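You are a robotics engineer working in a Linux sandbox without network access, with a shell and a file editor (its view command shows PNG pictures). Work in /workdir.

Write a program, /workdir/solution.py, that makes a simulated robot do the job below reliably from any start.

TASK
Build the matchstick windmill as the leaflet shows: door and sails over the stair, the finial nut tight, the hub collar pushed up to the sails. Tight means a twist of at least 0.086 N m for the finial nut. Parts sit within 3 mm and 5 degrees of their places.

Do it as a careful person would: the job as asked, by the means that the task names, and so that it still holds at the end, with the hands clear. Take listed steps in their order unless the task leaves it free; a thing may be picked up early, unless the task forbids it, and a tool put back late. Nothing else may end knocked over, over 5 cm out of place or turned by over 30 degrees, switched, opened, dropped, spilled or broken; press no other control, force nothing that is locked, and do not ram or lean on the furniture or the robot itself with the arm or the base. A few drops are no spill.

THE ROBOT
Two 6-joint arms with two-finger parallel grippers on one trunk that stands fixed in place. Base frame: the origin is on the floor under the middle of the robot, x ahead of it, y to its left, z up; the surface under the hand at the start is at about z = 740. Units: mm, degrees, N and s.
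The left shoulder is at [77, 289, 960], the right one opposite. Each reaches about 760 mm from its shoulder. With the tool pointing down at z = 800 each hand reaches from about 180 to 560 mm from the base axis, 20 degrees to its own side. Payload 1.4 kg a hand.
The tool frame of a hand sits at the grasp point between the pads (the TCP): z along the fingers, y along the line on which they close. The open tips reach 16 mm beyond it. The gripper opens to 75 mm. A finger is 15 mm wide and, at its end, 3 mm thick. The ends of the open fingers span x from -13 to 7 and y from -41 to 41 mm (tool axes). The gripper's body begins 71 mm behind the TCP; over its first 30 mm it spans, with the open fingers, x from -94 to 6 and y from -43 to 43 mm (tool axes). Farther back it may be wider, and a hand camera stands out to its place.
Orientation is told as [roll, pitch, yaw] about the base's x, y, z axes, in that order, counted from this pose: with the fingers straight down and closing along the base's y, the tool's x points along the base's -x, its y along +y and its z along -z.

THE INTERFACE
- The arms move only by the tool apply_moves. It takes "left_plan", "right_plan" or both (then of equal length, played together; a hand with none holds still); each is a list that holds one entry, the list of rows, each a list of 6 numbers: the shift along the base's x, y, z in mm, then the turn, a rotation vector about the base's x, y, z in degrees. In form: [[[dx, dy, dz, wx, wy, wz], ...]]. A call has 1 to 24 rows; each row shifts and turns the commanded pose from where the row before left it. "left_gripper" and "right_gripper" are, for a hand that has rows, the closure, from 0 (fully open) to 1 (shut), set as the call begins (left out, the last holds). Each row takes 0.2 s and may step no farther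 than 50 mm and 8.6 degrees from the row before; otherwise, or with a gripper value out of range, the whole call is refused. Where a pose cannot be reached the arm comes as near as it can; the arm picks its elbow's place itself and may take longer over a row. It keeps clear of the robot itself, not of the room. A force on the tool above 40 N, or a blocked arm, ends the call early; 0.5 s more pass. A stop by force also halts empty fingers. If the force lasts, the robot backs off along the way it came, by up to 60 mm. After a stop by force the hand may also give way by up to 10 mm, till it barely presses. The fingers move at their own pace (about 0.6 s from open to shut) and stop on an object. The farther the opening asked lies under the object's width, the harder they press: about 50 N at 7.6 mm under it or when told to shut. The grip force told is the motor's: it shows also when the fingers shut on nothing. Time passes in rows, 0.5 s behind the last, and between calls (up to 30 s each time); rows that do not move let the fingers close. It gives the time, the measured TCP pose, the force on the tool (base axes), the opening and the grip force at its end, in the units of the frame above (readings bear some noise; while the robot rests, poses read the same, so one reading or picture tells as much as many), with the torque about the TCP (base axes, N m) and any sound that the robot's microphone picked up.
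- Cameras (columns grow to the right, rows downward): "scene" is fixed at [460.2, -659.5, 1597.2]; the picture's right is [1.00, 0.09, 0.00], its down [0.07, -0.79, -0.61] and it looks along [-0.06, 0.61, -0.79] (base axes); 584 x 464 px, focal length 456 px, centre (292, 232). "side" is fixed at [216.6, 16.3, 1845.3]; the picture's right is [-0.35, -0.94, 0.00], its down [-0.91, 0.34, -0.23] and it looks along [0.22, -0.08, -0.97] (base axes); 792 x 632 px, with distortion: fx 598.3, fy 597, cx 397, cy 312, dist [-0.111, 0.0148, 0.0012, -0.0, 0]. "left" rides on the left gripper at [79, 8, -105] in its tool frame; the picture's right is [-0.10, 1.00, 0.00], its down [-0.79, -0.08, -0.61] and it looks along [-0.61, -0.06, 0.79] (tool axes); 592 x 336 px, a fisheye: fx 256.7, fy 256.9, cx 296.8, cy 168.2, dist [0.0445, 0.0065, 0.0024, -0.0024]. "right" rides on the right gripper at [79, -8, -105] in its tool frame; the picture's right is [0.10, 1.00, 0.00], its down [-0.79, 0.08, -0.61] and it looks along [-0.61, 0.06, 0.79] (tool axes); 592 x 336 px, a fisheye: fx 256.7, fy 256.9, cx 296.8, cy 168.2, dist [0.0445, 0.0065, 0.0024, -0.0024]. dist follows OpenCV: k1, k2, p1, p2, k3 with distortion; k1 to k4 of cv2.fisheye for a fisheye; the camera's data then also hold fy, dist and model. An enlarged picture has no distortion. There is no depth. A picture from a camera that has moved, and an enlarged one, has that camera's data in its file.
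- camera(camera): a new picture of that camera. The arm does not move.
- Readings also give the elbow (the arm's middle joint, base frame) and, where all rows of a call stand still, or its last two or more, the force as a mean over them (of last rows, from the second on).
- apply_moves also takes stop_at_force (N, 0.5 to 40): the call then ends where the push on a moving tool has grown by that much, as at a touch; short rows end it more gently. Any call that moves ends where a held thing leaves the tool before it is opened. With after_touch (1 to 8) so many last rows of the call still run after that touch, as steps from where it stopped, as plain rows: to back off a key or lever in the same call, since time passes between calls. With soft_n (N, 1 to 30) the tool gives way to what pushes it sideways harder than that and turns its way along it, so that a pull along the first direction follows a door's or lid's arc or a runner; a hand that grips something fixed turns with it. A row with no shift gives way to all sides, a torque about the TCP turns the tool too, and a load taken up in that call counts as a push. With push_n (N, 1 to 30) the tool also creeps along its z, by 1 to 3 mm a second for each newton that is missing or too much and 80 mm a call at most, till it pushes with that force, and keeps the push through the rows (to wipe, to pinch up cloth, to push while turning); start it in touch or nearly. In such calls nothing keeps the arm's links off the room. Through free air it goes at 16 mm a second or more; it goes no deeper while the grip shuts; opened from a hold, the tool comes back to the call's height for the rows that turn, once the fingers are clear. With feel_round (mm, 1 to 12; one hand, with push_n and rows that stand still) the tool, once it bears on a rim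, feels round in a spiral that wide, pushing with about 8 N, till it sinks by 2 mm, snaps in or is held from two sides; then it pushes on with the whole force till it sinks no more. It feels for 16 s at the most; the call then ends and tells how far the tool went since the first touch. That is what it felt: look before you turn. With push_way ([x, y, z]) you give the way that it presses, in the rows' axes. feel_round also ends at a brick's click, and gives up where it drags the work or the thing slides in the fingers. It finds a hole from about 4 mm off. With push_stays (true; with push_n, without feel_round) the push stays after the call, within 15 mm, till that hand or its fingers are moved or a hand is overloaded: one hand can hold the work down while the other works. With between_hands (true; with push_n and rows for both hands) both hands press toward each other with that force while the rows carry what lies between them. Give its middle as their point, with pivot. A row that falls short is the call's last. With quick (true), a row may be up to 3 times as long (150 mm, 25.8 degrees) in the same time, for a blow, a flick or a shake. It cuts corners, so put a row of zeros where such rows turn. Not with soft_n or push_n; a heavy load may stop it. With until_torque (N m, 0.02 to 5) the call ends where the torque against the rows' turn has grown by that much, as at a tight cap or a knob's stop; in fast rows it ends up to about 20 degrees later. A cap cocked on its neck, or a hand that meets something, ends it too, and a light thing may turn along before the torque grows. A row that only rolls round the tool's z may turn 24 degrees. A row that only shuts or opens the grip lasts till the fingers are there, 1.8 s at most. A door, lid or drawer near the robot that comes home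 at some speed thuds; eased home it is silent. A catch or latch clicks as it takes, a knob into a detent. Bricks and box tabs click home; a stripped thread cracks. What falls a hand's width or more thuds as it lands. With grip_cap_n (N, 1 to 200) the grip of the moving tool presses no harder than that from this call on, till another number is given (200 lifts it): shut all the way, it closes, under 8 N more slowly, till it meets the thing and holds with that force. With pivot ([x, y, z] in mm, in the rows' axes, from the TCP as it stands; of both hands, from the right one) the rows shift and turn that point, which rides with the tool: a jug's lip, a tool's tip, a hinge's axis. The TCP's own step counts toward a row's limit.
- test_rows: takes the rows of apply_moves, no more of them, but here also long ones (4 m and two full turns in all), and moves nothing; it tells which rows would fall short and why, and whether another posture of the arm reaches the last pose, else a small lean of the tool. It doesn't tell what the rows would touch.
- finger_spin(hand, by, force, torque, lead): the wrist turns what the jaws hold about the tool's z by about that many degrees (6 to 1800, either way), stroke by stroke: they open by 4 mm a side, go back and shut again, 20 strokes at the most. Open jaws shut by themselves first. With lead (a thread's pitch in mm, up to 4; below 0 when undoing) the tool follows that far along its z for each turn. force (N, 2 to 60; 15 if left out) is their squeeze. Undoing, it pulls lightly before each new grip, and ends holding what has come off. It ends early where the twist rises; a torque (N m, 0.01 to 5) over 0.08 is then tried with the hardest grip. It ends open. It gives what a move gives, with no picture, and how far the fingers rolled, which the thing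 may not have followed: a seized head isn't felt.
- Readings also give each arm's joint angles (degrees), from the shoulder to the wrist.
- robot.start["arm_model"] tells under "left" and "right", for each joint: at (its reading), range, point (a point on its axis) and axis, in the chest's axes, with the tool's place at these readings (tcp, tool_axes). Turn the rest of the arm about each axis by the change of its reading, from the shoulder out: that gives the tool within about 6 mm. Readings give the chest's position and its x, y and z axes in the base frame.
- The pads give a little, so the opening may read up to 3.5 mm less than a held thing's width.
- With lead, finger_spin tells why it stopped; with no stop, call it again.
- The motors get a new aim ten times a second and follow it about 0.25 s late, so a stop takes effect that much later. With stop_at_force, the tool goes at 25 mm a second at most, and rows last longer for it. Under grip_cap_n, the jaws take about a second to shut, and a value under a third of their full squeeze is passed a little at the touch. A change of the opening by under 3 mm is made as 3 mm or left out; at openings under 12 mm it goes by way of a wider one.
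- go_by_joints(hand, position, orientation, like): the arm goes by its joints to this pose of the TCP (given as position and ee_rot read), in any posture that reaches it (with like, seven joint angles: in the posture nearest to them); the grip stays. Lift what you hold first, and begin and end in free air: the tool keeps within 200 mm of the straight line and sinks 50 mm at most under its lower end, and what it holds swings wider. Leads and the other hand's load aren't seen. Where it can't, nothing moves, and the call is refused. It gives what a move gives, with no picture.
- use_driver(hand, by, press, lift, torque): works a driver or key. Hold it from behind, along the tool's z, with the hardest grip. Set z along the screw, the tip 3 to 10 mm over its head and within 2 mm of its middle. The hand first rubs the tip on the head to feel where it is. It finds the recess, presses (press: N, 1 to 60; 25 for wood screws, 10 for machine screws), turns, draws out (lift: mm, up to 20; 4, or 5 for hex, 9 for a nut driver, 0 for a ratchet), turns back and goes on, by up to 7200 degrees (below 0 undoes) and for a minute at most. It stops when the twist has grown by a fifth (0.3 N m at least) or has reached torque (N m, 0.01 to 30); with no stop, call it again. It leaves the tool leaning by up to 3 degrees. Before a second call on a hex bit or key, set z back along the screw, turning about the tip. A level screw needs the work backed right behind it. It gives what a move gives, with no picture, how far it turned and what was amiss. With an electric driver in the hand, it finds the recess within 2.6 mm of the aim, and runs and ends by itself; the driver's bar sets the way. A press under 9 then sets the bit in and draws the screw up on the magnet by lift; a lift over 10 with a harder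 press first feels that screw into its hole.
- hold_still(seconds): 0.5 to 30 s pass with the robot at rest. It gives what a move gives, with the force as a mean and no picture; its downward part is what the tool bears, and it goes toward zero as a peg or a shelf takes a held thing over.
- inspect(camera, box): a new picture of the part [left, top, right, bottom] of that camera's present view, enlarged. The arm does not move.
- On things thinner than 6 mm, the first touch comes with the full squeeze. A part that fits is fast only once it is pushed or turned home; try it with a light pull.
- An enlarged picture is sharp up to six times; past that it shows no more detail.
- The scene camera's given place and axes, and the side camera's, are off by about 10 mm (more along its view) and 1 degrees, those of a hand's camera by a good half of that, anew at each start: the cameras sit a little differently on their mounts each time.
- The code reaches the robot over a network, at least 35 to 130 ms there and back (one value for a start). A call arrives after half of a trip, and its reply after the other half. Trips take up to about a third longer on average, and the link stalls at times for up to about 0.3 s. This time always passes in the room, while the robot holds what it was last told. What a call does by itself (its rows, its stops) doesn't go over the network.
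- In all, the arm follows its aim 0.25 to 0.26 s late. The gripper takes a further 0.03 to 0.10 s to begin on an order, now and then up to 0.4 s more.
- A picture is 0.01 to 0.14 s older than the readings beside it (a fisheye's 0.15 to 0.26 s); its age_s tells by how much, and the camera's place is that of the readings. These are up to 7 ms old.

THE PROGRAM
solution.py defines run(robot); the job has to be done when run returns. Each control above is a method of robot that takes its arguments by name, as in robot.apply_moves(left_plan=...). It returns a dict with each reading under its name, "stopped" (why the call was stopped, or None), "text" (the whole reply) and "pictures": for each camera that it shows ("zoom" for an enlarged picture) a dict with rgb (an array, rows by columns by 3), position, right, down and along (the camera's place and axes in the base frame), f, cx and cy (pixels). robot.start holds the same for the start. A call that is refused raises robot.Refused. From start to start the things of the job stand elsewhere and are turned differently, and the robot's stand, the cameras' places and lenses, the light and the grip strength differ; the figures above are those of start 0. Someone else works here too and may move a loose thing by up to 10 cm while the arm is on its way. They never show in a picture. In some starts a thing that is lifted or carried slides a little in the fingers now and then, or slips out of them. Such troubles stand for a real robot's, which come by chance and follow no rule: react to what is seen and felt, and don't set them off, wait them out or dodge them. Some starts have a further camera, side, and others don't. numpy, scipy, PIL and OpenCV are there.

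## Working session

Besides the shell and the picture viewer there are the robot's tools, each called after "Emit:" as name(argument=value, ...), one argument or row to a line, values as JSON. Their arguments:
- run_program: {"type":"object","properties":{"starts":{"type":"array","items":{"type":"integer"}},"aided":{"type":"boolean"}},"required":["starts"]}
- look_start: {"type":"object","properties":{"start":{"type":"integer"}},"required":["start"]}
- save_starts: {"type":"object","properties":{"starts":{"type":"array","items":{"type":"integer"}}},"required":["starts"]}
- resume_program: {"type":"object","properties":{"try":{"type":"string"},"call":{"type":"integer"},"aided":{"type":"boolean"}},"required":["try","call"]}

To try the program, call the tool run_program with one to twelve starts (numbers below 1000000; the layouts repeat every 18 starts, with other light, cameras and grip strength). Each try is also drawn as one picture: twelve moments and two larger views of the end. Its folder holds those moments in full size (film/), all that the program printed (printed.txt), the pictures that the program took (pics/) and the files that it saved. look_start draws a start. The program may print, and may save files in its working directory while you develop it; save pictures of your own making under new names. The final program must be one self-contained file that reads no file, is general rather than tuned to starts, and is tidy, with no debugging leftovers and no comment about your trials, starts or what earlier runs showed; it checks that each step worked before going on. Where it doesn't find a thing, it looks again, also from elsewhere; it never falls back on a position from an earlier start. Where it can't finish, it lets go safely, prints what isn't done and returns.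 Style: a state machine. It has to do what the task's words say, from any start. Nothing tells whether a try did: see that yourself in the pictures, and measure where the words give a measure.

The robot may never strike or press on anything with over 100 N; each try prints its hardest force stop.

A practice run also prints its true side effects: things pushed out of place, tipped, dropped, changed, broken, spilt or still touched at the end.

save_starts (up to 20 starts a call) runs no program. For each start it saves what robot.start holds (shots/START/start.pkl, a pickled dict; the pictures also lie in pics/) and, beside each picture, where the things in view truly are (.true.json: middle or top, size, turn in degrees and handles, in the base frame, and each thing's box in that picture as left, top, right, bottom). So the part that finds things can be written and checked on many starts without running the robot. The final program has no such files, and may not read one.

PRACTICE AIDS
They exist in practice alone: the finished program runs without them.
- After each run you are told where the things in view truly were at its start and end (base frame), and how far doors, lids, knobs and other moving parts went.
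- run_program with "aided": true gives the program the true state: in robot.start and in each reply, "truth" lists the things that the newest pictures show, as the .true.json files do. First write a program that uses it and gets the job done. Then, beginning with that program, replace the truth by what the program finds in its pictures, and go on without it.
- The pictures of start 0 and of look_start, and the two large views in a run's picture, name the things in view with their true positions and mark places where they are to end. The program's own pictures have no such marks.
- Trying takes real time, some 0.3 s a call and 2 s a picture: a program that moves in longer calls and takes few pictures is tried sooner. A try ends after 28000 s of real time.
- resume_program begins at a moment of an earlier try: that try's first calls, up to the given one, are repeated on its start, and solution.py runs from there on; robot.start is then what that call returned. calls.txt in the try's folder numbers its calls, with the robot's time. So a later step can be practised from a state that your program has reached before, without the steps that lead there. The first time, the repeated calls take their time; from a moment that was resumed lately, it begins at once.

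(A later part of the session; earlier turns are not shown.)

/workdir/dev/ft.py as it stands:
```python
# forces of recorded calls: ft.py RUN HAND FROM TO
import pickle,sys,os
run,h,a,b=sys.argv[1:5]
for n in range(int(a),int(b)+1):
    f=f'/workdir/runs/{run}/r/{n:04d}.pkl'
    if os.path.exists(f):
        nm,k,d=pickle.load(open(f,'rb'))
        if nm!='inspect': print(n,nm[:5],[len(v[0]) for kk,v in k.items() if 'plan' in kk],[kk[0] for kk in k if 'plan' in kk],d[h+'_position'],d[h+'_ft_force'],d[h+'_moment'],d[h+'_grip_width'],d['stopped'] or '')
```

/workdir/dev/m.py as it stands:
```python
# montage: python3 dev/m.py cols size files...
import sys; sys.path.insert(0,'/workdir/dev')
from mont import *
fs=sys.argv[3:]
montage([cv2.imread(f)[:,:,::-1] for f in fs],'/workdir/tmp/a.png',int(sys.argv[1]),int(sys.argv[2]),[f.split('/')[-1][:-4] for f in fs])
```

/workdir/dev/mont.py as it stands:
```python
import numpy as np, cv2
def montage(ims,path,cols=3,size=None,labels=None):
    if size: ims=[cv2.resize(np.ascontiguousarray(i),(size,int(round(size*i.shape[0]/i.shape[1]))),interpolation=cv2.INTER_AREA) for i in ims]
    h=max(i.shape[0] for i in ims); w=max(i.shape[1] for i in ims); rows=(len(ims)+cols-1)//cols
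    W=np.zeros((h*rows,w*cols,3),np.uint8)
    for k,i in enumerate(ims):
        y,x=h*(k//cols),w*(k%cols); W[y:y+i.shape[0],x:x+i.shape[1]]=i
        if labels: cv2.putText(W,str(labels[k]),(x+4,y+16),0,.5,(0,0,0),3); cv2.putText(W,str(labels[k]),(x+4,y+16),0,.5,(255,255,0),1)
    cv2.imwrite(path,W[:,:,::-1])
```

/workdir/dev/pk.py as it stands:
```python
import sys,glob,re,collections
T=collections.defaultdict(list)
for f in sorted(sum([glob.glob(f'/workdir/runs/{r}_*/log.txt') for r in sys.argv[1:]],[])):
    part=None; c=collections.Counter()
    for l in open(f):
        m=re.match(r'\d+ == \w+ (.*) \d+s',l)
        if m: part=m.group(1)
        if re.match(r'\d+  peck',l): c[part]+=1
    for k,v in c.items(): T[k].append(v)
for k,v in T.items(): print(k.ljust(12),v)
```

Emit:
run_program(
  starts=[48,49,50,51,52,53],
)

```text
start 48: the program ran to its end; ended at 1897 s after 942 calls; force stops 0; side effects: none; picture: runs/050_start48/film.png
truly, at the start (base frame, mm): door tier middle [588.0, 494.0, 772.0], turned -99.0 degrees; wide tier middle [334.0, 125.0, 772.0], turned -72.0 degrees; mill gallery middle [307.0, 399.0, 763.0], turned 11.0 degrees; medium tier middle [473.0, 527.0, 772.0], turned -1.0 degrees; narrow tier middle [416.0, 409.0, 772.0], turned 32.0 degrees; door stair middle [365.0, 235.0, 758.0], turned 53.0 degrees; mill head middle [590.0, -15.0, 781.0], turned 56.0 degrees; mill roof middle [557.0, -169.0, 763.0], turned 180.0 degrees; tail vane middle [543.0, -235.0, 778.0], turned -90.0 degrees; wind shaft middle [401.0, -10.0, 760.0], turned -90.0 degrees; sail arm middle [402.0, -218.0, 764.0], turned 85.0 degrees; sail arm middle [374.0, -145.0, 818.0], turned -99.0 degrees; hub collar middle [374.0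, -240.0, 763.0], turned -90.0 degrees; finial nut middle [425.0, -120.0, 761.0], turned -111.0 degrees; rubbing cork middle [319.0, -432.0, 771.0], turned -90.0 degrees; burnisher middle [389.0, -432.0, 779.0], turned -90.0 degrees
truly, at the end (base frame, mm): door tier middle [499.0, 130.0, 784.0], turned -90.0 degrees; wide tier middle [499.0, 130.0, 814.0], turned 2.0 degrees; mill gallery middle [499.0, 131.0, 838.0], turned -178.0 degrees; medium tier middle [500.0, 131.0, 862.0], turned 1.0 degrees; narrow tier middle [500.0, 131.0, 892.0], turned 91.0 degrees; door stair middle [451.0, 130.0, 770.0], turned -90.0 degrees; mill head middle [508.0, 131.0, 931.0], turned -89.0 degrees; mill roof middle [500.0, 131.0, 939.0], turned -180.0 degrees; tail vane middle [542.0, 132.0, 941.0], turned -89.0 degrees; wind shaft middle [456.0, 131.0, 916.0], turned -90.0 degrees; sail arm middle [450.0, 131.0, 915.0], turned 90.0 degrees; sail arm middle [443.0, 130.0, 915.0], turned 1.0 degrees; hub collar middle [434.0, 130.0, 914.0], turned -90.0 degrees; finial nut middle [500.0, 131.0, 962.0], turned 144.0 degrees; rubbing cork middle [319.0, -432.0, 771.0], turned -90.0 degrees; burnisher middle [389.0, -432.0, 779.0], turned -90.0 degrees
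the windmill is built
calls 942 2646s

start 49: the program ran to its end; ended at 1663 s after 856 calls; force stops 0; side effects: none; picture: runs/050_start49/film.png
truly, at the start (base frame, mm): door tier middle [535.0, 192.0, 772.0], turned 157.0 degrees; wide tier middle [307.0, 519.0, 768.0], turned -30.0 degrees; mill gallery middle [306.0, 371.0, 766.0], turned 160.0 degrees; medium tier middle [335.0, 217.0, 772.0], turned 25.0 degrees; narrow tier middle [440.0, 278.0, 772.0], turned 59.0 degrees; door stair middle [406.0, 360.0, 758.0], turned -32.0 degrees; mill head middle [276.0, 100.0, 781.0], turned -7.0 degrees; mill roof middle [529.0, -160.0, 763.0], turned 149.0 degrees; tail vane middle [493.0, -285.0, 778.0], turned -90.0 degrees; wind shaft middle [350.0, -60.0, 760.0], turned -90.0 degrees; sail arm middle [327.0, -93.0, 764.0], turned -176.0 degrees; sail arm middle [324.0, -195.0, 818.0], turned -15.0 degrees; hub collar middle [324.0, -290.0, 763.0], turned -90.0 degrees; finial nut middle [257.0, -54.0, 749.0], turned 120.0 degrees; mill ground middle [439.0, 80.0, 763.0], turned -90.0 degrees; windmill kit board middle [424.0, 80.0, 759.0], turned -90.0 degrees
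truly, at the end (base frame, mm): door tier middle [449.0, 80.0, 784.0], turned -88.0 degrees; wide tier middle [449.0, 80.0, 814.0], turned 2.0 degrees; mill gallery middle [449.0, 80.0, 838.0], turned -89.0 degrees; medium tier middle [449.0, 80.0, 862.0], turned -91.0 degrees; narrow tier middle [450.0, 80.0, 892.0], turned 89.0 degrees; door stair middle [401.0, 81.0, 770.0], turned -90.0 degrees; mill head middle [458.0, 80.0, 931.0], turned -91.0 degrees; mill roof middle [450.0, 80.0, 939.0], turned 90.0 degrees; tail vane middle [492.0, 79.0, 941.0], turned -91.0 degrees; wind shaft middle [406.0, 81.0, 916.0], turned -90.0 degrees; sail arm middle [400.0, 80.0, 915.0], turned 89.0 degrees; sail arm middle [393.0, 81.0, 915.0], turned -1.0 degrees; hub collar middle [384.0, 80.0, 914.0], turned -91.0 degrees; finial nut middle [450.0, 80.0, 962.0], turned -157.0 degrees; rubbing cork middle [269.0, -482.0, 771.0], turned -90.0 degrees; burnisher middle [339.0, -482.0, 779.0], turned -90.0 degrees
setback: something keeps the fingers from the finial nut
the windmill is built
calls 856 2374s

start 50: the program ran to its end; ended at 3693 s after 1620 calls; force stops 0; side effects: none; picture: runs/050_start50/film.png
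truly, at the start (base frame, mm): door tier middle [487.0, 297.0, 772.0], turned 38.0 degrees; wide tier middle [315.0, 620.0, 768.0], turned 30.0 degrees; mill gallery middle [435.0, 492.0, 766.0], turned 45.0 degrees; medium tier middle [254.0, 295.0, 772.0], turned 148.0 degrees; narrow tier middle [322.0, 449.0, 772.0], turned 103.0 degrees; door stair middle [334.0, 283.0, 758.0], turned 55.0 degrees; mill head middle [391.0, -124.0, 781.0], turned 171.0 degrees; mill roof middle [533.0, -105.0, 760.0], turned 150.0 degrees; tail vane middle [443.0, -185.0, 778.0], turned -90.0 degrees; wind shaft middle [300.0, 40.0, 760.0], turned -90.0 degrees; sail arm middle [217.0, -138.0, 752.0], turned -87.0 degrees; sail arm middle [274.0, -95.0, 818.0], turned -176.0 degrees; hub collar middle [274.0, -190.0, 763.0], turned -90.0 degrees; finial nut middle [495.0, 185.0, 761.0], turned 15.0 degrees; mill ground middle [389.0, 180.0, 763.0], turned -90.0 degrees; windmill kit board middle [374.0, 180.0, 759.0], turned -90.0 degrees
truly, at the end (base frame, mm): door tier middle [399.0, 180.0, 784.0], turned -90.0 degrees; wide tier middle [399.0, 180.0, 814.0], turned -88.0 degrees; mill gallery middle [400.0, 180.0, 838.0], turned 2.0 degrees; medium tier middle [400.0, 180.0, 862.0], turned -178.0 degrees; narrow tier middle [400.0, 180.0, 892.0], turned 90.0 degrees; door stair middle [351.0, 180.0, 770.0], turned -90.0 degrees; mill head middle [407.0, 180.0, 931.0], turned -90.0 degrees; mill roof middle [399.0, 180.0, 939.0], turned 179.0 degrees; tail vane middle [442.0, 179.0, 941.0], turned -90.0 degrees; wind shaft middle [356.0, 181.0, 916.0], turned -91.0 degrees; sail arm middle [348.0, 181.0, 915.0], turned -90.0 degrees; sail arm middle [260.0, 205.0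, 818.0], turned 140.0 degrees; hub collar middle [274.0, -190.0, 763.0], turned -90.0 degrees; finial nut middle [400.0, 180.0, 962.0], turned -170.0 degrees; rubbing cork middle [219.0, -382.0, 771.0], turned -90.0 degrees; burnisher middle [289.0, -382.0, 779.0], turned -90.0 degrees
setback: the right arm was stopped: stopped in row 8 (right hand): the held thing left the tool; the commanded pose is now the measured one
setback: something keeps the fingers from the red sail
setback: something keeps the fingers from the red sail
setback: something keeps the fingers from the red sail
setback: the red sail is not where it was
setback: something keeps the fingers from the red sail
setback: something keeps the fingers from the red sail
setback: the red sail is not where it was
setback: the left arm was stopped: stopped in row 19 (left hand): the held thing left the tool; the commanded pose is now the measured one
setback: the blue sail is not where it was
setback: the blue sail is not to be found
setback: the blue sail is not where it was
setback: the blue sail is not to be found
setback: the blue sail is not to be found
setback: the blue sail is not where it was
setback: the blue sail is not where it was
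stopped at recover blue sail
calls 1620 3775s

start 51: the program ran to its end; ended at 1789 s after 944 calls; force stops 0; side effects: none; picture: runs/050_start51/film.png
truly, at the start (base frame, mm): door tier middle [642.0, 431.0, 768.0], turned 103.0 degrees; wide tier middle [342.0, 447.0, 772.0], turned -75.0 degrees; mill gallery middle [530.0, 365.0, 766.0], turned -180.0 degrees; medium tier middle [513.0, 482.0, 772.0], turned 79.0 degrees; narrow tier middle [412.0, 567.0, 767.0], turned -6.0 degrees; door stair middle [324.0, 235.0, 758.0], turned -115.0 degrees; mill head middle [380.0, -77.0, 781.0], turned -143.0 degrees; mill roof middle [637.0, -146.0, 759.0], turned -78.0 degrees; tail vane middle [543.0, -235.0, 778.0], turned -90.0 degrees; wind shaft middle [401.0, -10.0, 760.0], turned -90.0 degrees; sail arm middle [502.0, -191.0, 764.0], turned -171.0 degrees; sail arm middle [374.0, -145.0, 818.0], turned -150.0 degrees; hub collar middle [374.0, -240.0, 763.0], turned -90.0 degrees; finial nut middle [582.0, 9.0, 761.0], turned -167.0 degrees; rubbing cork middle [319.0, -432.0, 771.0], turned -90.0 degrees; burnisher middle [389.0, -432.0, 779.0], turned -90.0 degrees
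truly, at the end (base frame, mm): door tier middle [499.0, 130.0, 784.0], turned -89.0 degrees; wide tier middle [499.0, 130.0, 814.0], turned -89.0 degrees; mill gallery middle [500.0, 130.0, 838.0], turned -179.0 degrees; medium tier middle [500.0, 130.0, 862.0], turned 1.0 degrees; narrow tier middle [500.0, 130.0, 892.0], turned -89.0 degrees; door stair middle [451.0, 131.0, 770.0], turned -91.0 degrees; mill head middle [508.0, 130.0, 931.0], turned -89.0 degrees; mill roof middle [500.0, 130.0, 939.0], turned -90.0 degrees; tail vane middle [543.0, 130.0, 941.0], turned -89.0 degrees; wind shaft middle [457.0, 130.0, 916.0], turned -90.0 degrees; sail arm middle [451.0, 129.0, 915.0], turned -90.0 degrees; sail arm middle [444.0, 129.0, 915.0], turned 2.0 degrees; hub collar middle [434.0, 129.0, 914.0], turned -90.0 degrees; finial nut middle [501.0, 130.0, 962.0], turned -140.0 degrees; rubbing cork middle [319.0, -432.0, 771.0], turned -90.0 degrees; burnisher middle [389.0, -432.0, 779.0], turned -90.0 degrees
the windmill is built
calls 944 2363s

start 52: the program ran to its end; ended at 1847 s after 966 calls; force stops 0; side effects: none; picture: runs/050_start52/film.png
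truly, at the start (base frame, mm): door tier middle [293.0, 93.0, 772.0], turned -176.0 degrees; wide tier middle [524.0, 271.0, 772.0], turned 90.0 degrees; mill gallery middle [259.0, 451.0, 764.0], turned 8.0 degrees; medium tier middle [254.0, 234.0, 767.0], turned 151.0 degrees; narrow tier middle [542.0, 186.0, 772.0], turned -35.0 degrees; door stair middle [381.0, 520.0, 746.0], turned -104.0 degrees; mill head middle [469.0, -90.0, 781.0], turned 6.0 degrees; mill roof middle [566.0, -2.0, 763.0], turned 0.0 degrees; tail vane middle [493.0, -285.0, 778.0], turned -90.0 degrees; wind shaft middle [350.0, -60.0, 760.0], turned -90.0 degrees; sail arm middle [322.0, -363.0, 748.0], turned 10.0 degrees; sail arm middle [324.0, -195.0, 818.0], turned -130.0 degrees; hub collar middle [324.0, -290.0, 763.0], turned -90.0 degrees; finial nut middle [250.0, -102.0, 752.0], turned -149.0 degrees; mill ground middle [439.0, 80.0, 763.0], turned -90.0 degrees; windmill kit board middle [424.0, 80.0, 759.0], turned -90.0 degrees
truly, at the end (base frame, mm): door tier middle [449.0, 80.0, 784.0], turned -88.0 degrees; wide tier middle [449.0, 80.0, 814.0], turned 93.0 degrees; mill gallery middle [450.0, 80.0, 838.0], turned -177.0 degrees; medium tier middle [450.0, 80.0, 862.0], turned 2.0 degrees; narrow tier middle [450.0, 80.0, 892.0], turned -90.0 degrees; door stair middle [402.0, 80.0, 770.0], turned -90.0 degrees; mill head middle [458.0, 80.0, 931.0], turned -90.0 degrees; mill roof middle [450.0, 80.0, 939.0], turned 91.0 degrees; tail vane middle [492.0, 81.0, 941.0], turned -90.0 degrees; wind shaft middle [407.0, 80.0, 916.0], turned -90.0 degrees; sail arm middle [401.0, 80.0, 915.0], turned 90.0 degrees; sail arm middle [394.0, 80.0, 915.0], turned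 0.0 degrees; hub collar middle [384.0, 81.0, 914.0], turned -90.0 degrees; finial nut middle [450.0, 80.0, 962.0], turned -17.0 degrees; rubbing cork middle [269.0, -482.0, 771.0], turned -90.0 degrees; burnisher middle [339.0, -482.0, 779.0], turned -90.0 degrees
setback: the left arm finds no free way
setback: the red sail is not where it was
setback: the red sail is not seen on its seat
the windmill is built
calls 966 2580s

start 53: the program ran to its end; ended at 1682 s after 878 calls; force stops 0; side effects: none; picture: runs/050_start53/film.png
truly, at the start (base frame, mm): door tier middle [329.0, -15.0, 772.0], turned 130.0 degrees; wide tier middle [479.0, 442.0, 772.0], turned -175.0 degrees; mill gallery middle [573.0, 173.0, 766.0], turned -76.0 degrees; medium tier middle [494.0, 306.0, 772.0], turned -15.0 degrees; narrow tier middle [392.0, 283.0, 772.0], turned 114.0 degrees; door stair middle [442.0, 167.0, 758.0], turned -170.0 degrees; mill head middle [514.0, -278.0, 781.0], turned -102.0 degrees; mill roof middle [515.0, -140.0, 763.0], turned 64.0 degrees; tail vane middle [543.0, -335.0, 778.0], turned -90.0 degrees; wind shaft middle [400.0, -110.0, 760.0], turned -90.0 degrees; sail arm middle [647.0, -223.0, 743.0], turned 95.0 degrees; sail arm middle [374.0, -245.0, 818.0], turned 79.0 degrees; hub collar middle [374.0, -340.0, 763.0], turned -90.0 degrees; finial nut middle [473.0, -342.0, 761.0], turned -85.0 degrees; rubbing cork middle [319.0, -532.0, 771.0], turned -90.0 degrees; burnisher middle [389.0, -532.0, 779.0], turned -90.0 degrees
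truly, at the end (base frame, mm): door tier middle [499.0, 30.0, 784.0], turned -90.0 degrees; wide tier middle [499.0, 30.0, 814.0], turned -179.0 degrees; mill gallery middle [500.0, 30.0, 838.0], turned -88.0 degrees; medium tier middle [500.0, 30.0, 862.0], turned -88.0 degrees; narrow tier middle [500.0, 30.0, 892.0], turned 91.0 degrees; door stair middle [451.0, 30.0, 770.0], turned -91.0 degrees; mill head middle [508.0, 30.0, 931.0], turned -89.0 degrees; mill roof middle [501.0, 30.0, 939.0], turned 92.0 degrees; tail vane middle [543.0, 31.0, 941.0], turned -89.0 degrees; wind shaft middle [457.0, 30.0, 916.0], turned -90.0 degrees; sail arm middle [451.0, 31.0, 915.0], turned -90.0 degrees; sail arm middle [444.0, 30.0, 915.0], turned 0.0 degrees; hub collar middle [434.0, 30.0, 914.0], turned -90.0 degrees; finial nut middle [501.0, 30.0, 962.0], turned -150.0 degrees; rubbing cork middle [319.0, -532.0, 771.0], turned -90.0 degrees; burnisher middle [389.0, -532.0, 779.0], turned -90.0 degrees
setback: the red sail is not where it was
the windmill is built
calls 878 2325s
```

```bash
cd /workdir; rm -rf runs/050_start*/pics; python3 dev/pk.py 050 | cut -c1-220; grep -a -n "!!" runs/050_start50/log.txt | cut -c1-60 | tr '\n' ';'; echo; awk '/== locate red sail/{f=1} f' runs/050_start50/log.txt | grep -av "^[0-9]* == \(make_room\|plan\|locate\|review\|recover\)\| mill \| yaws\| bymill" | head -48 | cut -c1-150
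```

```text
stair        [1, 1, 1, 1, 2, 1]
door tier    [1, 2, 1, 1, 1, 1]
wide tier    [1, 1, 2, 1, 1, 1]
gallery      [1, 1, 1, 1, 2, 1]
medium tier  [1, 1, 1, 1, 1, 1]
narrow tier  [1, 1, 1, 1, 1, 1]
head         [1, 2, 1, 1, 2, 1]
roof         [1, 1, 1, 1, 1, 1]
finial nut   [1, 1, 1, 1, 1, 1]
tail vane    [1, 1, 1, 1, 2, 1]
wind shaft   [1, 1, 1, 1, 1, 1]
red sail     [1, 1, 2, 2, 4, 1]
blue sail    [1, 1, 1, 1, 2]
hub collar   [1, 1, 2, 1, 2]
302:392 !! the right arm was stopped: stopped in row 8 (righ;598:857 !! something keeps the fingers from the red sail gri;611:872 !! something keeps the fingers from the red sail gri;640:916 !! something keeps the fingers from the red sail gri;652:931 !! the red sail is not where it was confirm<take<tak;682:956 !! something keeps the fingers from the red sail gri;697:971 !! something keeps the fingers from the red sail gri;711:987 !! the red sail is not where it was examine<locate<r;792:1086 !! the left arm was stopped: stopped in row 19 (lef;800:1150 !! the blue sail is not where it was examine<locate;807:1267 !! the blue sail is not to be found search<locate<r;815:1304 !! the blue sail is not where it was examine<locate;822:1418 !! the blue sail is not to be found search<locate<r;829:1533 !! the blue sail is not to be found search<locate<r;837:1570 !! the blue sail is not where it was examine<locate;845:1620 !! the blue sail is not where it was examine<locate;
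849  plan RL cost 33.9 w 5 open 11 21 lean 20 q [ 46.  41.  97.  29. 102.  46.]
849 == take red sail 2149s
853  confirm [0.1 0.1 0.0|0.0 0.0 -0.2] s0.62 c0.7 cam 0.76/136
854   <force> right [ 1.7 -4.5 20. ]
855   <force> right [ 2.8 -3.  18.7]
856   <force> right [ 1.5 -7.  28.1]
856  missed [-1.3 -2.8 10.1|0.5 -1.1 -1.4]
857 !! something keeps the fingers from the red sail grip<take<take<run
865  plan R cost 31.8 w 5 open 11 21 lean 30 q [ 52.  45.  57.  55.  70. -32.]
865 == take red sail 2186s
870  confirm [-0.0 -0.4 -0.0|0.0 0.0 0.1] s0.56 c0.7 cam 0.75/155
871   <force> right [  1.2 -10.5  34.4]
871  missed [6.8 -12.0 15.1|1.9 0.7 -4.6]
872 !! something keeps the fingers from the red sail grip<take<take<run
879  plan RL cost 36.8 w 5 open 11 21 lean 0 q [ 58.  41.  97.  43.  87. -90.]
879 == take red sail 2214s
884  confirm [-0.9 0.9 -0.0|0.0 0.0 -2.5] s0.46 c0.7 cam 0.87/112
884  seen red sail [-157.6 -301.5   -0. ] up [0.0, 0.0, 1.0] s0.77 c1.3 lead 79.1 n1
884  plan RL cost 33.5 w 5 open 15 21 lean 10 q [ 31.  41. 102.  39.  78.  92.]
884 == take red sail 2231s
889  confirm [0.6 -0.2 -0.0|-0.0 0.0 -0.2] s0.45 c1.4 cam 0.73/85
889  seen red sail [-152.9 -309.    15.1] up [-0.08, -0.07, 0.99] s0.47 c1.2 lead 56.5 n1
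895  seen red sail [-147.2 -272.1    9.7] up [0.7, -0.19, 0.68] s0.48 c1.3 lead 14.0 n1
901  seen red sail [-156.3 -312.7    5.6] up [-0.03, -0.04, 1.0] s0.76 c1.1 lead 104.7 n1
905  seen red sail [-157.4 -302.4    0.1] up [0.0, 0.0, 1.0] s0.70 c0.9 lead 187.7 n2
905  plan RL cost 33.4 w 5 open 15 21 lean 10 q [ 31.  41. 102.  39.  79.  92.]
905 == take red sail 2281s
912  confirm [0.3 -0.3 -0.0|0.0 -0.0 -0.1] s0.51 c1.3 cam 0.73/87
915  missed [1.7 0.1 10.2|-0.4 0.4 -0.2]
916 !! something keeps the fingers from the red sail grip<take<take<run
927  seen red sail [-157.4 -302.3   -0. ] up [-0.0, 0.0, 1.0] s0.54 c0.8 lead 43.2 n1
927  plan RL cost 33.5 w 5 open 15 21 lean 10 q [ 31.  41. 102.  39.  79.  92.]
927 == take red sail 2334s
931  confirm [-0.4 -0.0 -0.0|-0.0 0.0 0.2] s0.43 c1.3 cam 0.73/89
931 !! the red sail is not where it was confirm<take<take<run
942  seen red sail [-157.4 -302.3   -0. ] up [0.0, -0.0, 1.0] s0.55 c0.9 lead 18.4 n1
942  plan RL cost 36.6 w 5 open 15 21 lean 10 q [ 31.  41. 102.  39.  79.  92.]
942 == take red sail 2364s
946  confirm [0.1 -0.1 -0.0|0.0 -0.0 0.2] s0.48 c1.3 cam 0.69/82
946  seen red sail [-157.5 -301.4   -0.1] up [-0.0, 0.0, 1.0] s0.47 c1.3 lead 69.7 n1
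946  plan RL cost 36.6 w 5 open 15 21 lean 10 q [ 31.  41. 102.  39.  79.  92.]
946 == take red sail 2375s
949  confirm [0.4 0.7 0.0|0.0 -0.0 0.1] s0.49 c1.4 cam 0.66/78
949  seen red sail [-157.1 -299.7   -0.1] up [0.0, -0.0, 1.0] s0.51 c1.4 lead 67.4 n1
949  plan RL cost 34.9 w 5 open 11 21 lean 20 q [ 48.  39. 100.  28. 103.  48.]
949 == take red sail 2383s
952  confirm [-0.4 -2.7 -0.0|0.0 0.0 -0.3] s0.61 c0.8 cam 0.72/107
953   <force> right [ 2.7 -5.3 22.2]
```

```bash
cd /workdir && awk '$1>=1060' runs/050_start50/log.txt | grep -av "^[0-9]* == \(make_room\|plan\|review\|recover\)\| mill \| yaws\| bymill" | head -40 | cut -c1-150; ls runs/050_start50/o | awk -F_ '$1>=1140 && $1<1160' | tr '\n' ' '; awk '$1>=380 && $1<=410' runs/050_start50/log.txt | grep -a "!!\|seen\|plan \|closed" | cut -c1-140
```

```text
1060  joint own [0.4 0.1 0.0|0.1 -0.2 0.2] 0.68 par [0.3 -0.0 0.1|-0.1 0.7 0.0] 0.86 hand [-1.0 -0.9 0.3|-0.0 0.1 -0.0] 0.68 0.9 0.6 0.6 0.8
1060   rel* [27.2 -0.9 0.3|1.2 -2.8 -0.8]
1060  push 2.6 0.3 [-4.7 -4.5 -0.8]
1063  joint own [0.4 -0.2 -0.0|-0.2 -0.1 0.1] 0.68 par [0.1 -0.1 -0.1|-0.2 -0.1 0.1] 0.81 hand [-1.1 -0.8 0.3|-0.0 0.1 -0.0] 0.70 0.9 0.6 0.6 0.8
1063   rel* [28.3 -0.7 0.3|1.2 -1.9 -0.8]
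1063  push 1.8 0.2 [-5.3 -5.2 -1.8]
1066  joint own [0.4 0.4 0.0|0.1 -0.2 0.2] 0.65 par [0.2 1.2 1.3|-0.6 -3.8 -0.9] 0.84 hand [0.3 -0.8 0.1|0.1 0.2 -0.1] 0.68 0.9 0.6 0.6 0.1
1066   rel* [29.1 -0.1 -2.6|1.7 0.9 0.4]
1066  push 1.1 1.8 [3.1 3.3 2.2]
1066 == let_go red sail 2677s
1070  joint own [-1.5 1.0 -1.5|-0.0 -2.2 0.0] 0.63 par [-1.0 -0.1 -0.1|-0.5 -0.2 -1.5] 0.79 0.9 0.7 0.5 0.9
1070  seat 1.6 aside 1.1 abs [-0.3 0.3 -2.1|0.0 -2.5 0.6]
1070 == accept red sail 2686s
1070 == locate blue sail 2686s
1073  holder 0.6 0.8
1073  seen blue sail [ -99.8 -274.9   66.1] up [0.01, 1.0, -0.01] s0.62 c0.8 lead inf n1
1075  holder 0.6 0.6
1075  seen blue sail [ -99.6 -274.7   66. ] up [0.01, 1.0, -0.0] s0.58 c0.6 lead inf n2
1075  plan L cost 1.8 w 5 open 21 21 lean 30 q [ 13.  -0. 110.  59.  59. -74.]
1075 == take blue sail 2693s
1080  confirm [-0.0 0.1 -0.0|0.0 0.3 0.0] s0.65 c0.2 cam 0.83/206
1082  missed [2.0 0.3 1.7|0.1 0.4 -0.2]
1083  closed 4.4 5
1085  load [0.0 0.3 -0.1|-0.5 0.2 -0.4] s0.50 c0.1 n5 cam 0.81/208
1085  plan L cost 0.1 w 5 open None 21 lean 30 q [ 13.  -1. 110.  59.  59. -73.]
1085 == present blue sail 2708s
1086   <apply_moves> heard: thud stopped in row 19 (left hand): the held thing left the tool; the commanded pose is now the measured one
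1086 !! the left arm was stopped: stopped in row 19 (left hand): the held thing left the tool; the commanded pose is now the measured one run<follow<t
1094 == locate blue sail 2728s
1099  joint own [0.4 -0.6 0.6|-0.5 1.4 0.3] 0.05 par [0.0 -0.1 0.1|-0.2 0.1 -0.1] 0.89 0.9 0.7 0.6 0.9 0.7
1147  seen blue sail [-136.    89.3   33. ] up [0.37, 0.49, 0.79] s0.63 c1.3 lead 15.5 n2
1150 !! the blue sail is not where it was examine<locate<run
1157 == locate blue sail 2864s
1162  joint own [-0.7 -0.1 -0.9|1.3 -1.2 -0.9] 0.05 par [0.2 -0.0 -0.1|-0.1 0.0 -0.1] 0.90 0.8 0.6 0.6 0.9 0.7
1267 !! the blue sail is not to be found search<locate<run
1274 == locate blue sail 3079s
1279  joint own [-0.6 0.3 -1.2|-0.7 0.4 -0.9] 0.04 par [-0.0 0.0 0.0|-0.1 0.2 0.0] 0.88 0.8 0.7 0.5 0.9 0.7
1302  seen blue sail [-90.8 147.3  29.4] up [-0.07, -0.29, 0.95] s0.79 c0.9 lead 2.2 n1
1304 !! the blue sail is not where it was examine<locate<run
1311 == locate blue sail 3167s
1147_seen_blue.jpg 1157_mill0.jpg 1157_mill1.jpg 384 == plan finial nut 694s
384  plan R cost 8.1 w 17.8 open 33.8 33.8 lean 70 q [ 47.  29.  98. -15.  63.  -8.]
391  closed 15.9 17.8
392 !! the right arm was stopped: stopped in row 8 (right hand): the held thing left the tool; the commanded pose is now the measured one ru
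```

```bash
cd /workdir && export OMP_NUM_THREADS=1 OPENBLAS_NUM_THREADS=1; ls runs/050_start50/ runs/050_start50/film | tr '\n' ' '; ls runs/050_start50/o | awk -F_ '$1>=1290 && $1<1320' | tr '\n' ' '; python3 dev/m.py 3 520 runs/050_start50/film/11_*.png runs/050_start50/o/1147_seen_blue.jpg runs/050_start50/o/1302_seen_blue.jpg runs/050_start50/o/1157_mill0.jpg runs/050_start50/o/1157_mill1.jpg runs/050_start50/o/0927_seen_red*.jpg
```

```text
runs/050_start50/: calls.txt ck film film.png log.txt o printed.txt r solution.py  runs/050_start50/film: 00_0s.png 01_85s.png 02_172s.png 03_356s.png 04_555s.png 05_963s.png 06_1187s.png 07_1624s.png 08_2001s.png 09_2741s.png 10_3204s.png 11_3693s.png 1302_seen_blue.jpg 1311_mill0.jpg 1311_mill1.jpg 1316_joint0_blue.jpg 1316_joint1_blue.jpg 
```

View /workdir/tmp/a.png

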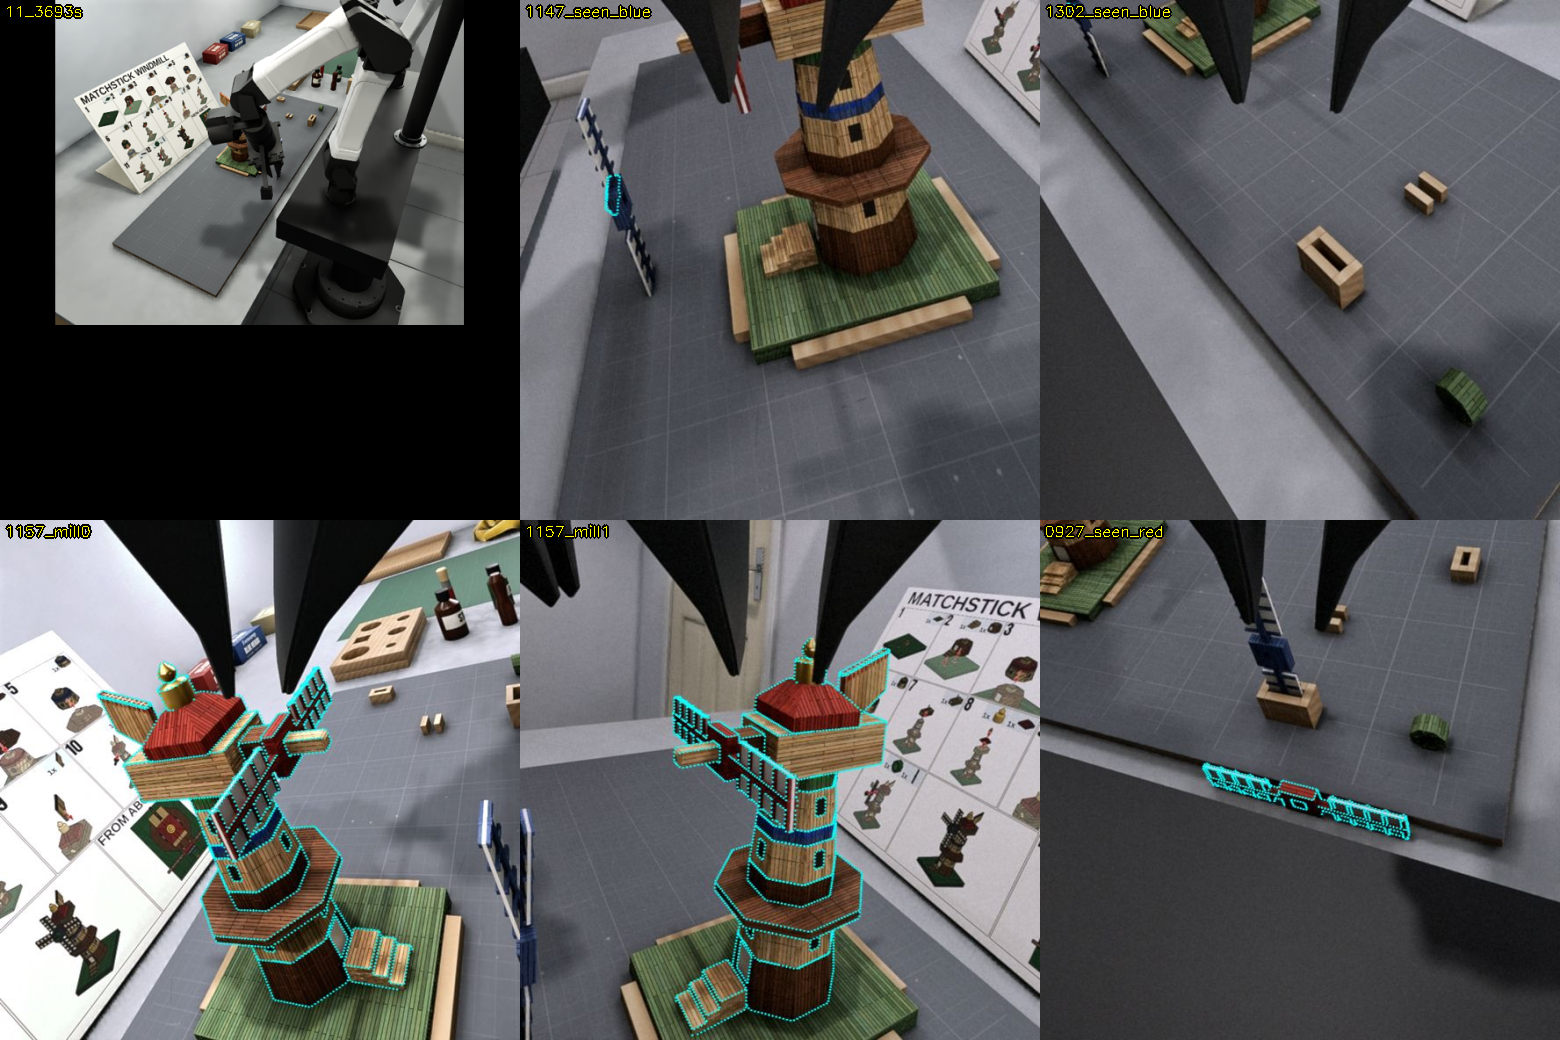

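```bash
cd /workdir && export OMP_NUM_THREADS=1 OPENBLAS_NUM_THREADS=1; grep -a "seen red" runs/050_start50/log.txt | head -3 | cut -c1-120; awk '$1>=953 && $1<1030' runs/050_start50/log.txt | grep -a "plan [LR]\|closed\|missed\|seen\|!!" | cut -c1-120; ls runs/050_start50/o | awk -F_ '$1>=845 && $1<872' | tr '\n' ' '; python3 dev/pic.py 500 050_start50:853 050_start50:870 050_start50:912 >/dev/null; cp tmp/a.png tmp/b.png; python3 dev/m.py 3 500 runs/050_start50/o/0853* runs/050_start50/o/0870* runs/050_start50/o/0912*; python3 -c "
import cv2,numpy as np
a=cv2.imread('tmp/a.png');b=cv2.imread('tmp/b.png');w=min(a.shape[1],b.shape[1]);cv2.imwrite('tmp/a.png',np.vstack([a[:,:w],b[:,:w]]))"; sed -n 1,149p src/k_find.py | sed -n '/^class Sighting/,$p'
```

```text
56  seen red sail [-156.6 -318.    -0. ] up [0.0, -0.0, 1.0] s0.50 c0.7 lead 164.4 n2
884  seen red sail [-157.6 -301.5   -0. ] up [0.0, 0.0, 1.0] s0.77 c1.3 lead 79.1 n1
889  seen red sail [-152.9 -309.    15.1] up [-0.08, -0.07, 0.99] s0.47 c1.2 lead 56.5 n1
955  missed [-1.6 -2.7 9.1|0.4 -1.0 -1.4]
956 !! something keeps the fingers from the red sail grip<take<take<run
963  plan RL cost 36.5 w 5 open 15 21 lean 20 q [ 48.  39. 100.  28. 103.  48.]
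970  missed [-1.5 -1.9 9.5|0.3 -1.3 -1.3]
971 !! something keeps the fingers from the red sail grip<take<take<run
981  seen red sail [-157.4 -302.3   -0. ] up [0.0, -0.0, 1.0] s0.51 c0.7 lead 22.8 n1
981  plan RL cost 36.6 w 5 open 15 21 lean 10 q [ 31.  41. 102.  39.  79.  92.]
985  seen red sail [-156.5 -377.9    0. ] up [-0.0, 0.0, 1.0] s0.45 c1.0 lead 22.3 n1
987 !! the red sail is not where it was examine<locate<run
997  seen red sail [-157.3 -302.8   -0. ] up [0.0, -0.0, 1.0] s0.59 c0.9 lead 73.8 n1
997  plan RL cost 39.5 w 5 open 15 21 lean 10 q [ 31.  41. 102.  39.  78.  92.]
1001  seen red sail [-156.7 -301.    -0.1] up [-0.0, 0.0, 1.0] s0.47 c1.3 lead 57.8 n1
1001  plan R cost 22.8 w 5 open 11 21 lean 30 q [ 51.  41.  63.  53.  69. -33.]
1006  missed [-1.7 -3.1 -1.4|0.7 -0.2 -0.5]
1007  closed 4.4 5
1009  plan R cost 5.8 w 5 open None 21 lean 30 q [ 51.  42.  61.  55.  69. -34.]
0845_joint0_wind.jpg 0845_joint1_wind.jpg 0849_joint0_wind.jpg 0849_joint1_wind.jpg 0853_confirm_red .jpg 0865_mill0.jpg 0865_mill1.jpg 0870_confirm_red .jpg class Sighting:
    """A part fitted to some views, and how well the colours and the edges bear that out."""

    def __init__(self, part, at, doubt, evidence, others, reach, start=None):
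        fit = fit_shape(part.shape, at, doubt, [e.view for e in evidence], others, reach, start)
        odds, area = sum(e.weigh_closely(Body(part.shape, fit.pose)) for e in evidence)
        self.pose, self.doubt, self.share = fit.pose, fit.doubt, fit.share
        self.evidence, self.colour = [copy.copy(e) for e in evidence], odds / (area + 1)
        self.merit = odds / 100 + 0.1 * fit.count * (2 - 1 / max(fit.share, 0.05))
        self.good = self.share > 0.45 and self.colour > 0.2 and fit.count > 12
        self.sharp = self.share > (0.58 if self.colour > -0.8 else 0.7) and fit.count > 30
        self.lead = np.inf

    def sights(self):
        return np.array([unit(self.pose[:3, 3] - e.view.pose[:3, 3]) for e in self.evidence])


class Finder:
    """Finds where the loose parts lie."""

    def __init__(self, scene):
        self.scene, self.random = scene, np.random.default_rng(0)

    def evidence(self, view, part=None):
        scene = self.scene
        known = scene.bodies([scene.board, part]) + scene.presumed([part])
        return Evidence(view, scene.board, known, [scene.surroundings])

    def floor(self, points):
        """The height of the table, the board, the cleats or the ground under some points."""
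        local = points[..., :2] - self.scene.board.pose[:2, 3]
        on_board = (np.abs(local) < BOARD_SIZE / 2).all(-1)
        beyond = np.abs(local - GROUND_ON_BOARD[:2, 3]) - GROUND_SIZE[:2] / 2
        on_cleat = (beyond.max(-1) < 10) & (beyond.min(-1) < -10)
        return MAT_HEIGHT + BOARD_THICKNESS * (on_board - 1.0) + np.where(beyond.max(-1) < 0, GROUND_SIZE[2], 8 * on_cleat)

    def settle(self, part, poses):
        """Lets poses down onto what lies under them, and tells where that is flat; there the part lies level."""
        outline = np.vstack([part.shape.corners, part.skin.samples[:60]])
        flat = np.ptp(self.floor(apply(poses, outline)), axis=1) == 0
        up = (poses[:, :3, :3] @ part.ups[(poses[:, 2, :3] @ part.ups.T).argmax(1)][..., None])[..., 0]
        tilt = np.arccos(np.clip(up[:, 2], -1, 1))
        poses = part.turned(poses, unit(np.cross(up, Z)) * (tilt * (flat | (tilt < 4 * DEG)))[:, None])
        points = apply(poses, outline)
        poses[:, 2, 3] += (self.floor(points) - points[..., 2]).max(1)
        return poses, flat

    def traces(self, part, evidence):
        """The lines of sight, as eyes and rays, to pixels of the part's most telling colour."""
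        eyes, rays, board = [], [], self.scene.board.pose[:3, 3]
        for e in evidence:
            mask = e.free & e.colours[..., part.colour]
            uv = 2.0 * np.argwhere(cv2.erode(mask.astype(np.uint8), np.ones((2, 2))))[:, ::-1]
            uv = uv[(np.abs(e.view.on_plane(uv, MAT_HEIGHT) - board)[:, :2] < BOARD_SIZE / 2 + [130, 200]).all(1)]
            rays.append(e.view.rays(uv))
            eyes.append(np.tile(e.view.pose[:3, 3], (len(uv), 1)))
        return np.vstack(eyes), np.vstack(rays)

    def guesses(self, part, eyes, rays):
        """For each line of sight, a chance pose in which it would meet that colour on the part."""
        random, count, board = self.random, len(rays), self.scene.board.pose[:3, 3]
        spots = meet_level(eyes, rays, MAT_HEIGHT + 10)
        rests = np.array([rest for rest, _ in part.rests])
```

View /workdir/tmp/a.png

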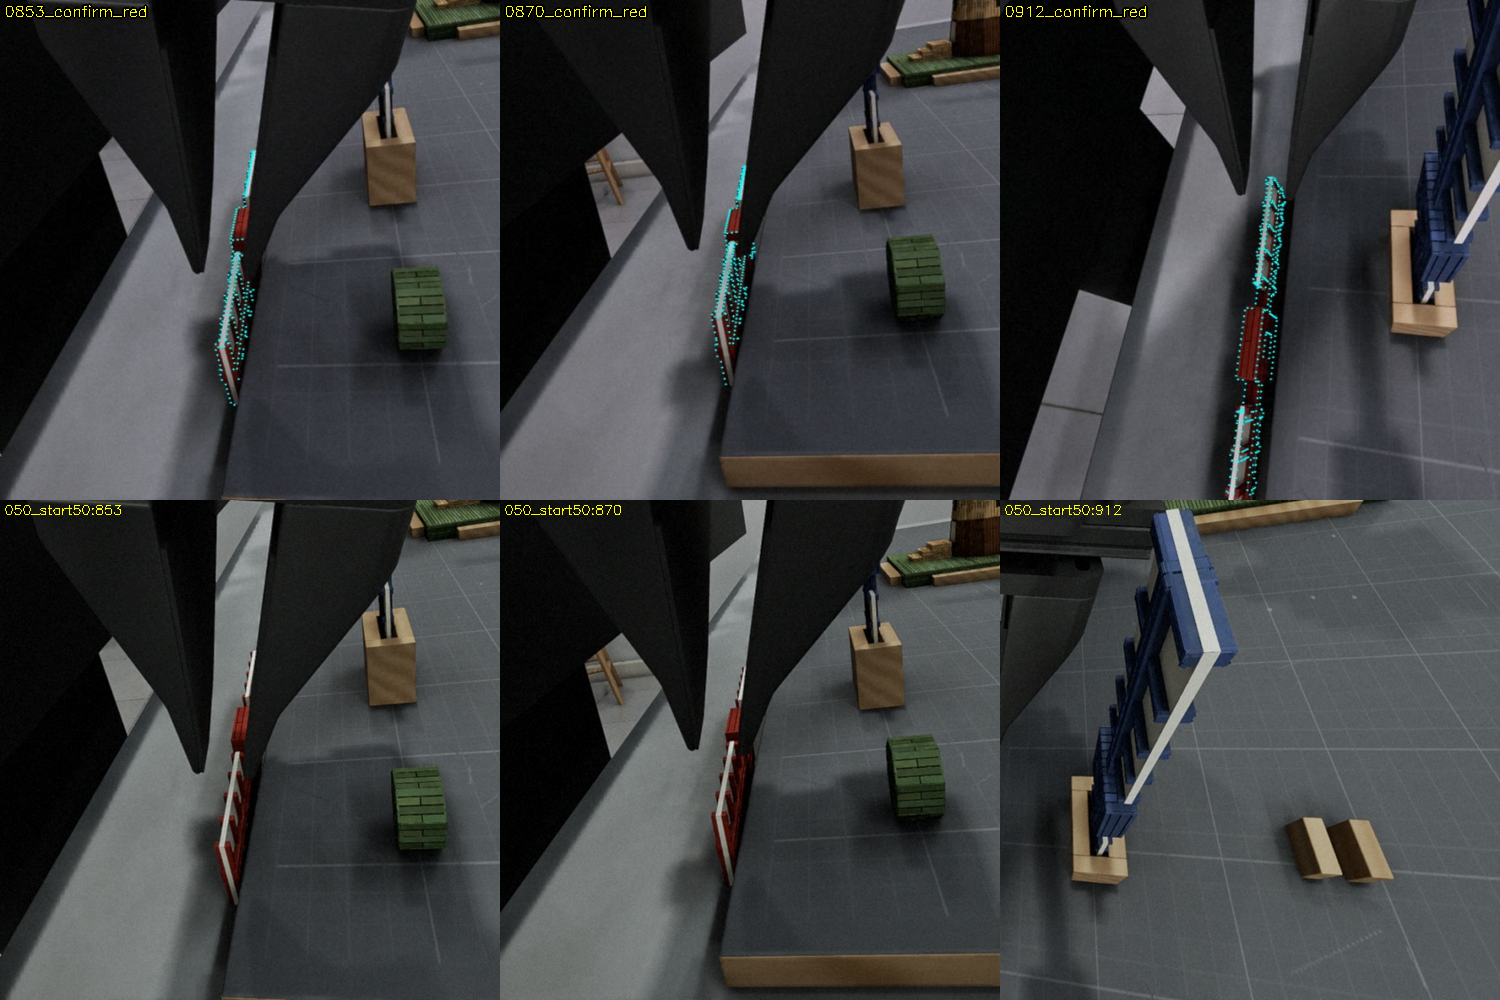

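```bash
cd /workdir && for r in 49 52 53; do echo "-- $r"; grep -a -B4 -A9 "!! \(the red\|something\)" runs/050_start$r/log.txt | grep -av "^[0-9]* == \(make_room\|plan\|locate\|review\|recover\)\| mill \| yaws\| bymill" | cut -c1-165; done; grep -a "slip \[" runs/050*/log.txt | cut -c6-60 | tr '\n' ';'
```

```text
-- 49
343  plan R cost 12.8 w 17.8 open 23.8 33.8 lean 80 q [ 37.  24. 118. -38.  67.  -4.]
343 == take finial nut 610s
350  confirm [0.5 1.0 -0.0|0.0 0.0 -0.1] s0.79 c2.1 cam 0.10/1
353  missed [1.1 0.8 7.3|-0.1 0.0 0.1]
354 !! something keeps the fingers from the finial nut grip<take<take<run
363  plan R cost 15.8 w 17.8 open 23.8 33.8 lean 70 q [ 37.  22. 110. -18.  70.  -7.]
363 == take finial nut 646s
368  confirm [-0.1 -0.6 -0.0|0.0 0.0 0.7] s0.74 c2.0 cam 0.82/9
-- 52
698  joint own [1.5 -0.6 -0.5|-0.2 -1.9 0.5] 0.79 par [1.6 -0.1 0.2|-0.0 0.0 0.4] 0.93 1.0 0.7 0.9
698  seat 0.5 aside 0.2 abs [0.8 -0.2 -1.0|-0.1 -2.0 0.2]
698 == accept wind shaft 1739s
703 !! the red sail is not where it was examine<locate<run
714  seen red sail [-101.  -445.7   -8.4] up [1.0, -0.0, -0.0] s0.75 c1.1 lead 70.2 n1
714  plan R cost 14.0 w 23.5 open 39.5 39.5 lean 90 q [ 69.  51. 106. -65. 159. -85.]
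--
799   rel* [28.6 0.6 0.2|-1.0 0.9 -0.0]
799 == let_go red sail 2186s
803  joint own [-0.4 2.0 -0.3|0.2 0.6 -1.2] 0.29 par [-0.2 0.2 -0.2|-0.2 -1.1 -2.0] 0.09 0.2 0.2 0.5 0.2
803 == accept red sail 2204s
803 !! the red sail is not seen on its seat accept<run
813 == straighten red sail 2227s
822  closed 43.7 44
-- 53
623  plan RR cost 49.5 w 23.5 open 29.5 29.5 lean 40 q [ 26.  19. 147. -32.  88.  -1.]
623 == take red sail 1678s
628  confirm [0.7 0.2 -0.0|-0.0 0.0 -0.3] s0.57 c-0.1 cam 0.81/85
628 !! the red sail is not where it was confirm<take<take<run
638  seen red sail [ 173.2 -252.5   -8.5] up [1.0, -0.0, 0.0] s0.63 c0.9 lead 36.6 n1
638  plan RR cost 51.7 w 23.5 open 29.5 29.5 lean 40 q [ 26.  19. 147. -32.  88.  -1.]
050_start50/log.txt:8  slip [10.  0.  0.];
```

```bash
cd /workdir && export OMP_NUM_THREADS=1 OPENBLAS_NUM_THREADS=1; python3 dev/ft.py 050_start49 right 350 354; python3 dev/ft.py 050_start52 left 796 802;  awk '$1>=790 && $1<=850' runs/050_start52/log.txt | grep -a "rel\|push\|mill\|yaws\|seat\|== " | cut -c1-175 | head -24; grep -a "seen red" runs/050_start52/log.txt | head -1;  python3 dev/m.py 4 400 runs/050_start52/o/0799_joint* runs/050_start52/o/0803_joint* runs/050_start53/o/0628* runs/050_start49/o/0350*  runs/050_start52/o/0714* runs/050_start52/o/*seen_red*
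```

```text
351 apply [12] ['r'] [264.0, -62.4, 769.0] [-1.4, 1.6, 7.6] [0.1, -0.06, -0.01] 23.9 
352 apply [5] ['r'] [263.9, -62.4, 769.0] [-1.1, 2.0, 8.3] [0.07, -0.08, 0.04] 23.9 
353 apply [7] ['r'] [263.8, -62.4, 768.9] [-1.7, 1.3, 9.6] [0.06, -0.1, 0.02] 23.9 
354 apply [8] ['r'] [260.0, -57.8, 801.9] [0.9, -0.9, -2.8] [0.04, -0.01, 0.03] 24.1 
797 apply [4] ['r'] [326.0, 195.3, 1051.0] [0.4, -0.7, -0.4] [0.02, 0.05, 0.04] 32.2 
800 apply [1] ['r'] [326.0, 195.3, 1051.0] [0.7, -0.4, 0.7] [0.06, 0.04, 0.01] 32.2 
801 apply [9] ['r'] [326.0, 195.3, 1051.0] [0.6, -0.6, 0.6] [0.06, 0.02, 0.02] 32.2 
792   rel* [28.6 0.3 0.2|-0.9 0.3 -0.1]
792  push 1.0 3.8 [-0.2 -0.4  1.4]
796   rel* [28.5 0.6 0.2|-0.1 0.0 0.2]
796  push 0.9 4.0 [-0.6  0.4  0.9]
799   rel* [28.6 0.6 0.2|-1.0 0.9 -0.0]
799 == let_go red sail 2186s
803 == accept red sail 2204s
803 !! the red sail is not seen on its seat accept<run
803 == recover red sail 2204s
806 == review red sail 2207s
813  mill sta 0.4/1.3(0.9) doo 0.2/1.8(1.0) wid 0.2/3.4(0.9) gal 0.6/2.1(0.8) med 0.6/0.6(1.0) nar 0.7/0.7(0.6) hea 0.3/2.3(0.8) roo 0.4/1.2(1.0) fin 0.3/3.2(0.8) tai 1.8/0.8(
813  yaws [ 1.7  3.3  2.1  0.6 -0.4 -1.5]
813 == straighten red sail 2227s
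820  mill sta 0.8/2.1(0.8) doo 0.2/2.1(0.9) wid 0.4/2.8(0.9) gal 0.6/2.2(0.6) med 0.7/0.7(0.8) nar 1.7/1.2(0.8) hea 0.4/2.2(0.9) roo 0.8/1.2(1.0) fin 0.5/2.2(0.8) tai 0.9/5.2(
822  yaws [ 2.1  2.7  2.2  0.6 -0.9 -0.9]
826  mill sta 0.6/3.0(0.8) doo 0.1/2.0(0.9) wid 0.6/2.9(1.0) gal 0.6/2.1(0.7) med 0.6/0.8(0.7) nar 1.9/1.0(0.8) hea 0.4/2.2(0.9) roo 0.9/1.4(1.0) fin 0.5/2.0(0.9) tai 0.8/5.7(
826 == review red sail 2252s
833  mill sta 0.4/0.7(0.9) doo 0.1/1.9(1.0) wid 0.2/3.0(0.9) gal 0.6/2.0(0.8) med 0.6/0.8(0.9) nar 0.6/2.2(0.5) hea 0.4/2.1(0.7) roo 0.5/0.9(1.0) fin 0.3/3.3(0.9) tai 1.1/3.7(
833  yaws [ 1.9  3.   2.   0.8 -2.2 -1.3]
833 == locate red sail 2268s
838  seat 0.9 aside 1.7 abs [-1.0 0.9 -2.1|0.0 -1.8 0.2]
838 == accept red sail 2277s
838 == locate blue sail 2277s
843 == make_room blue sail 2286s
55  seen red sail [-105.6 -438.5   11.7] up [0.89, 0.15, 0.43] s0.46 c0.7 lead 13.0 n1
```

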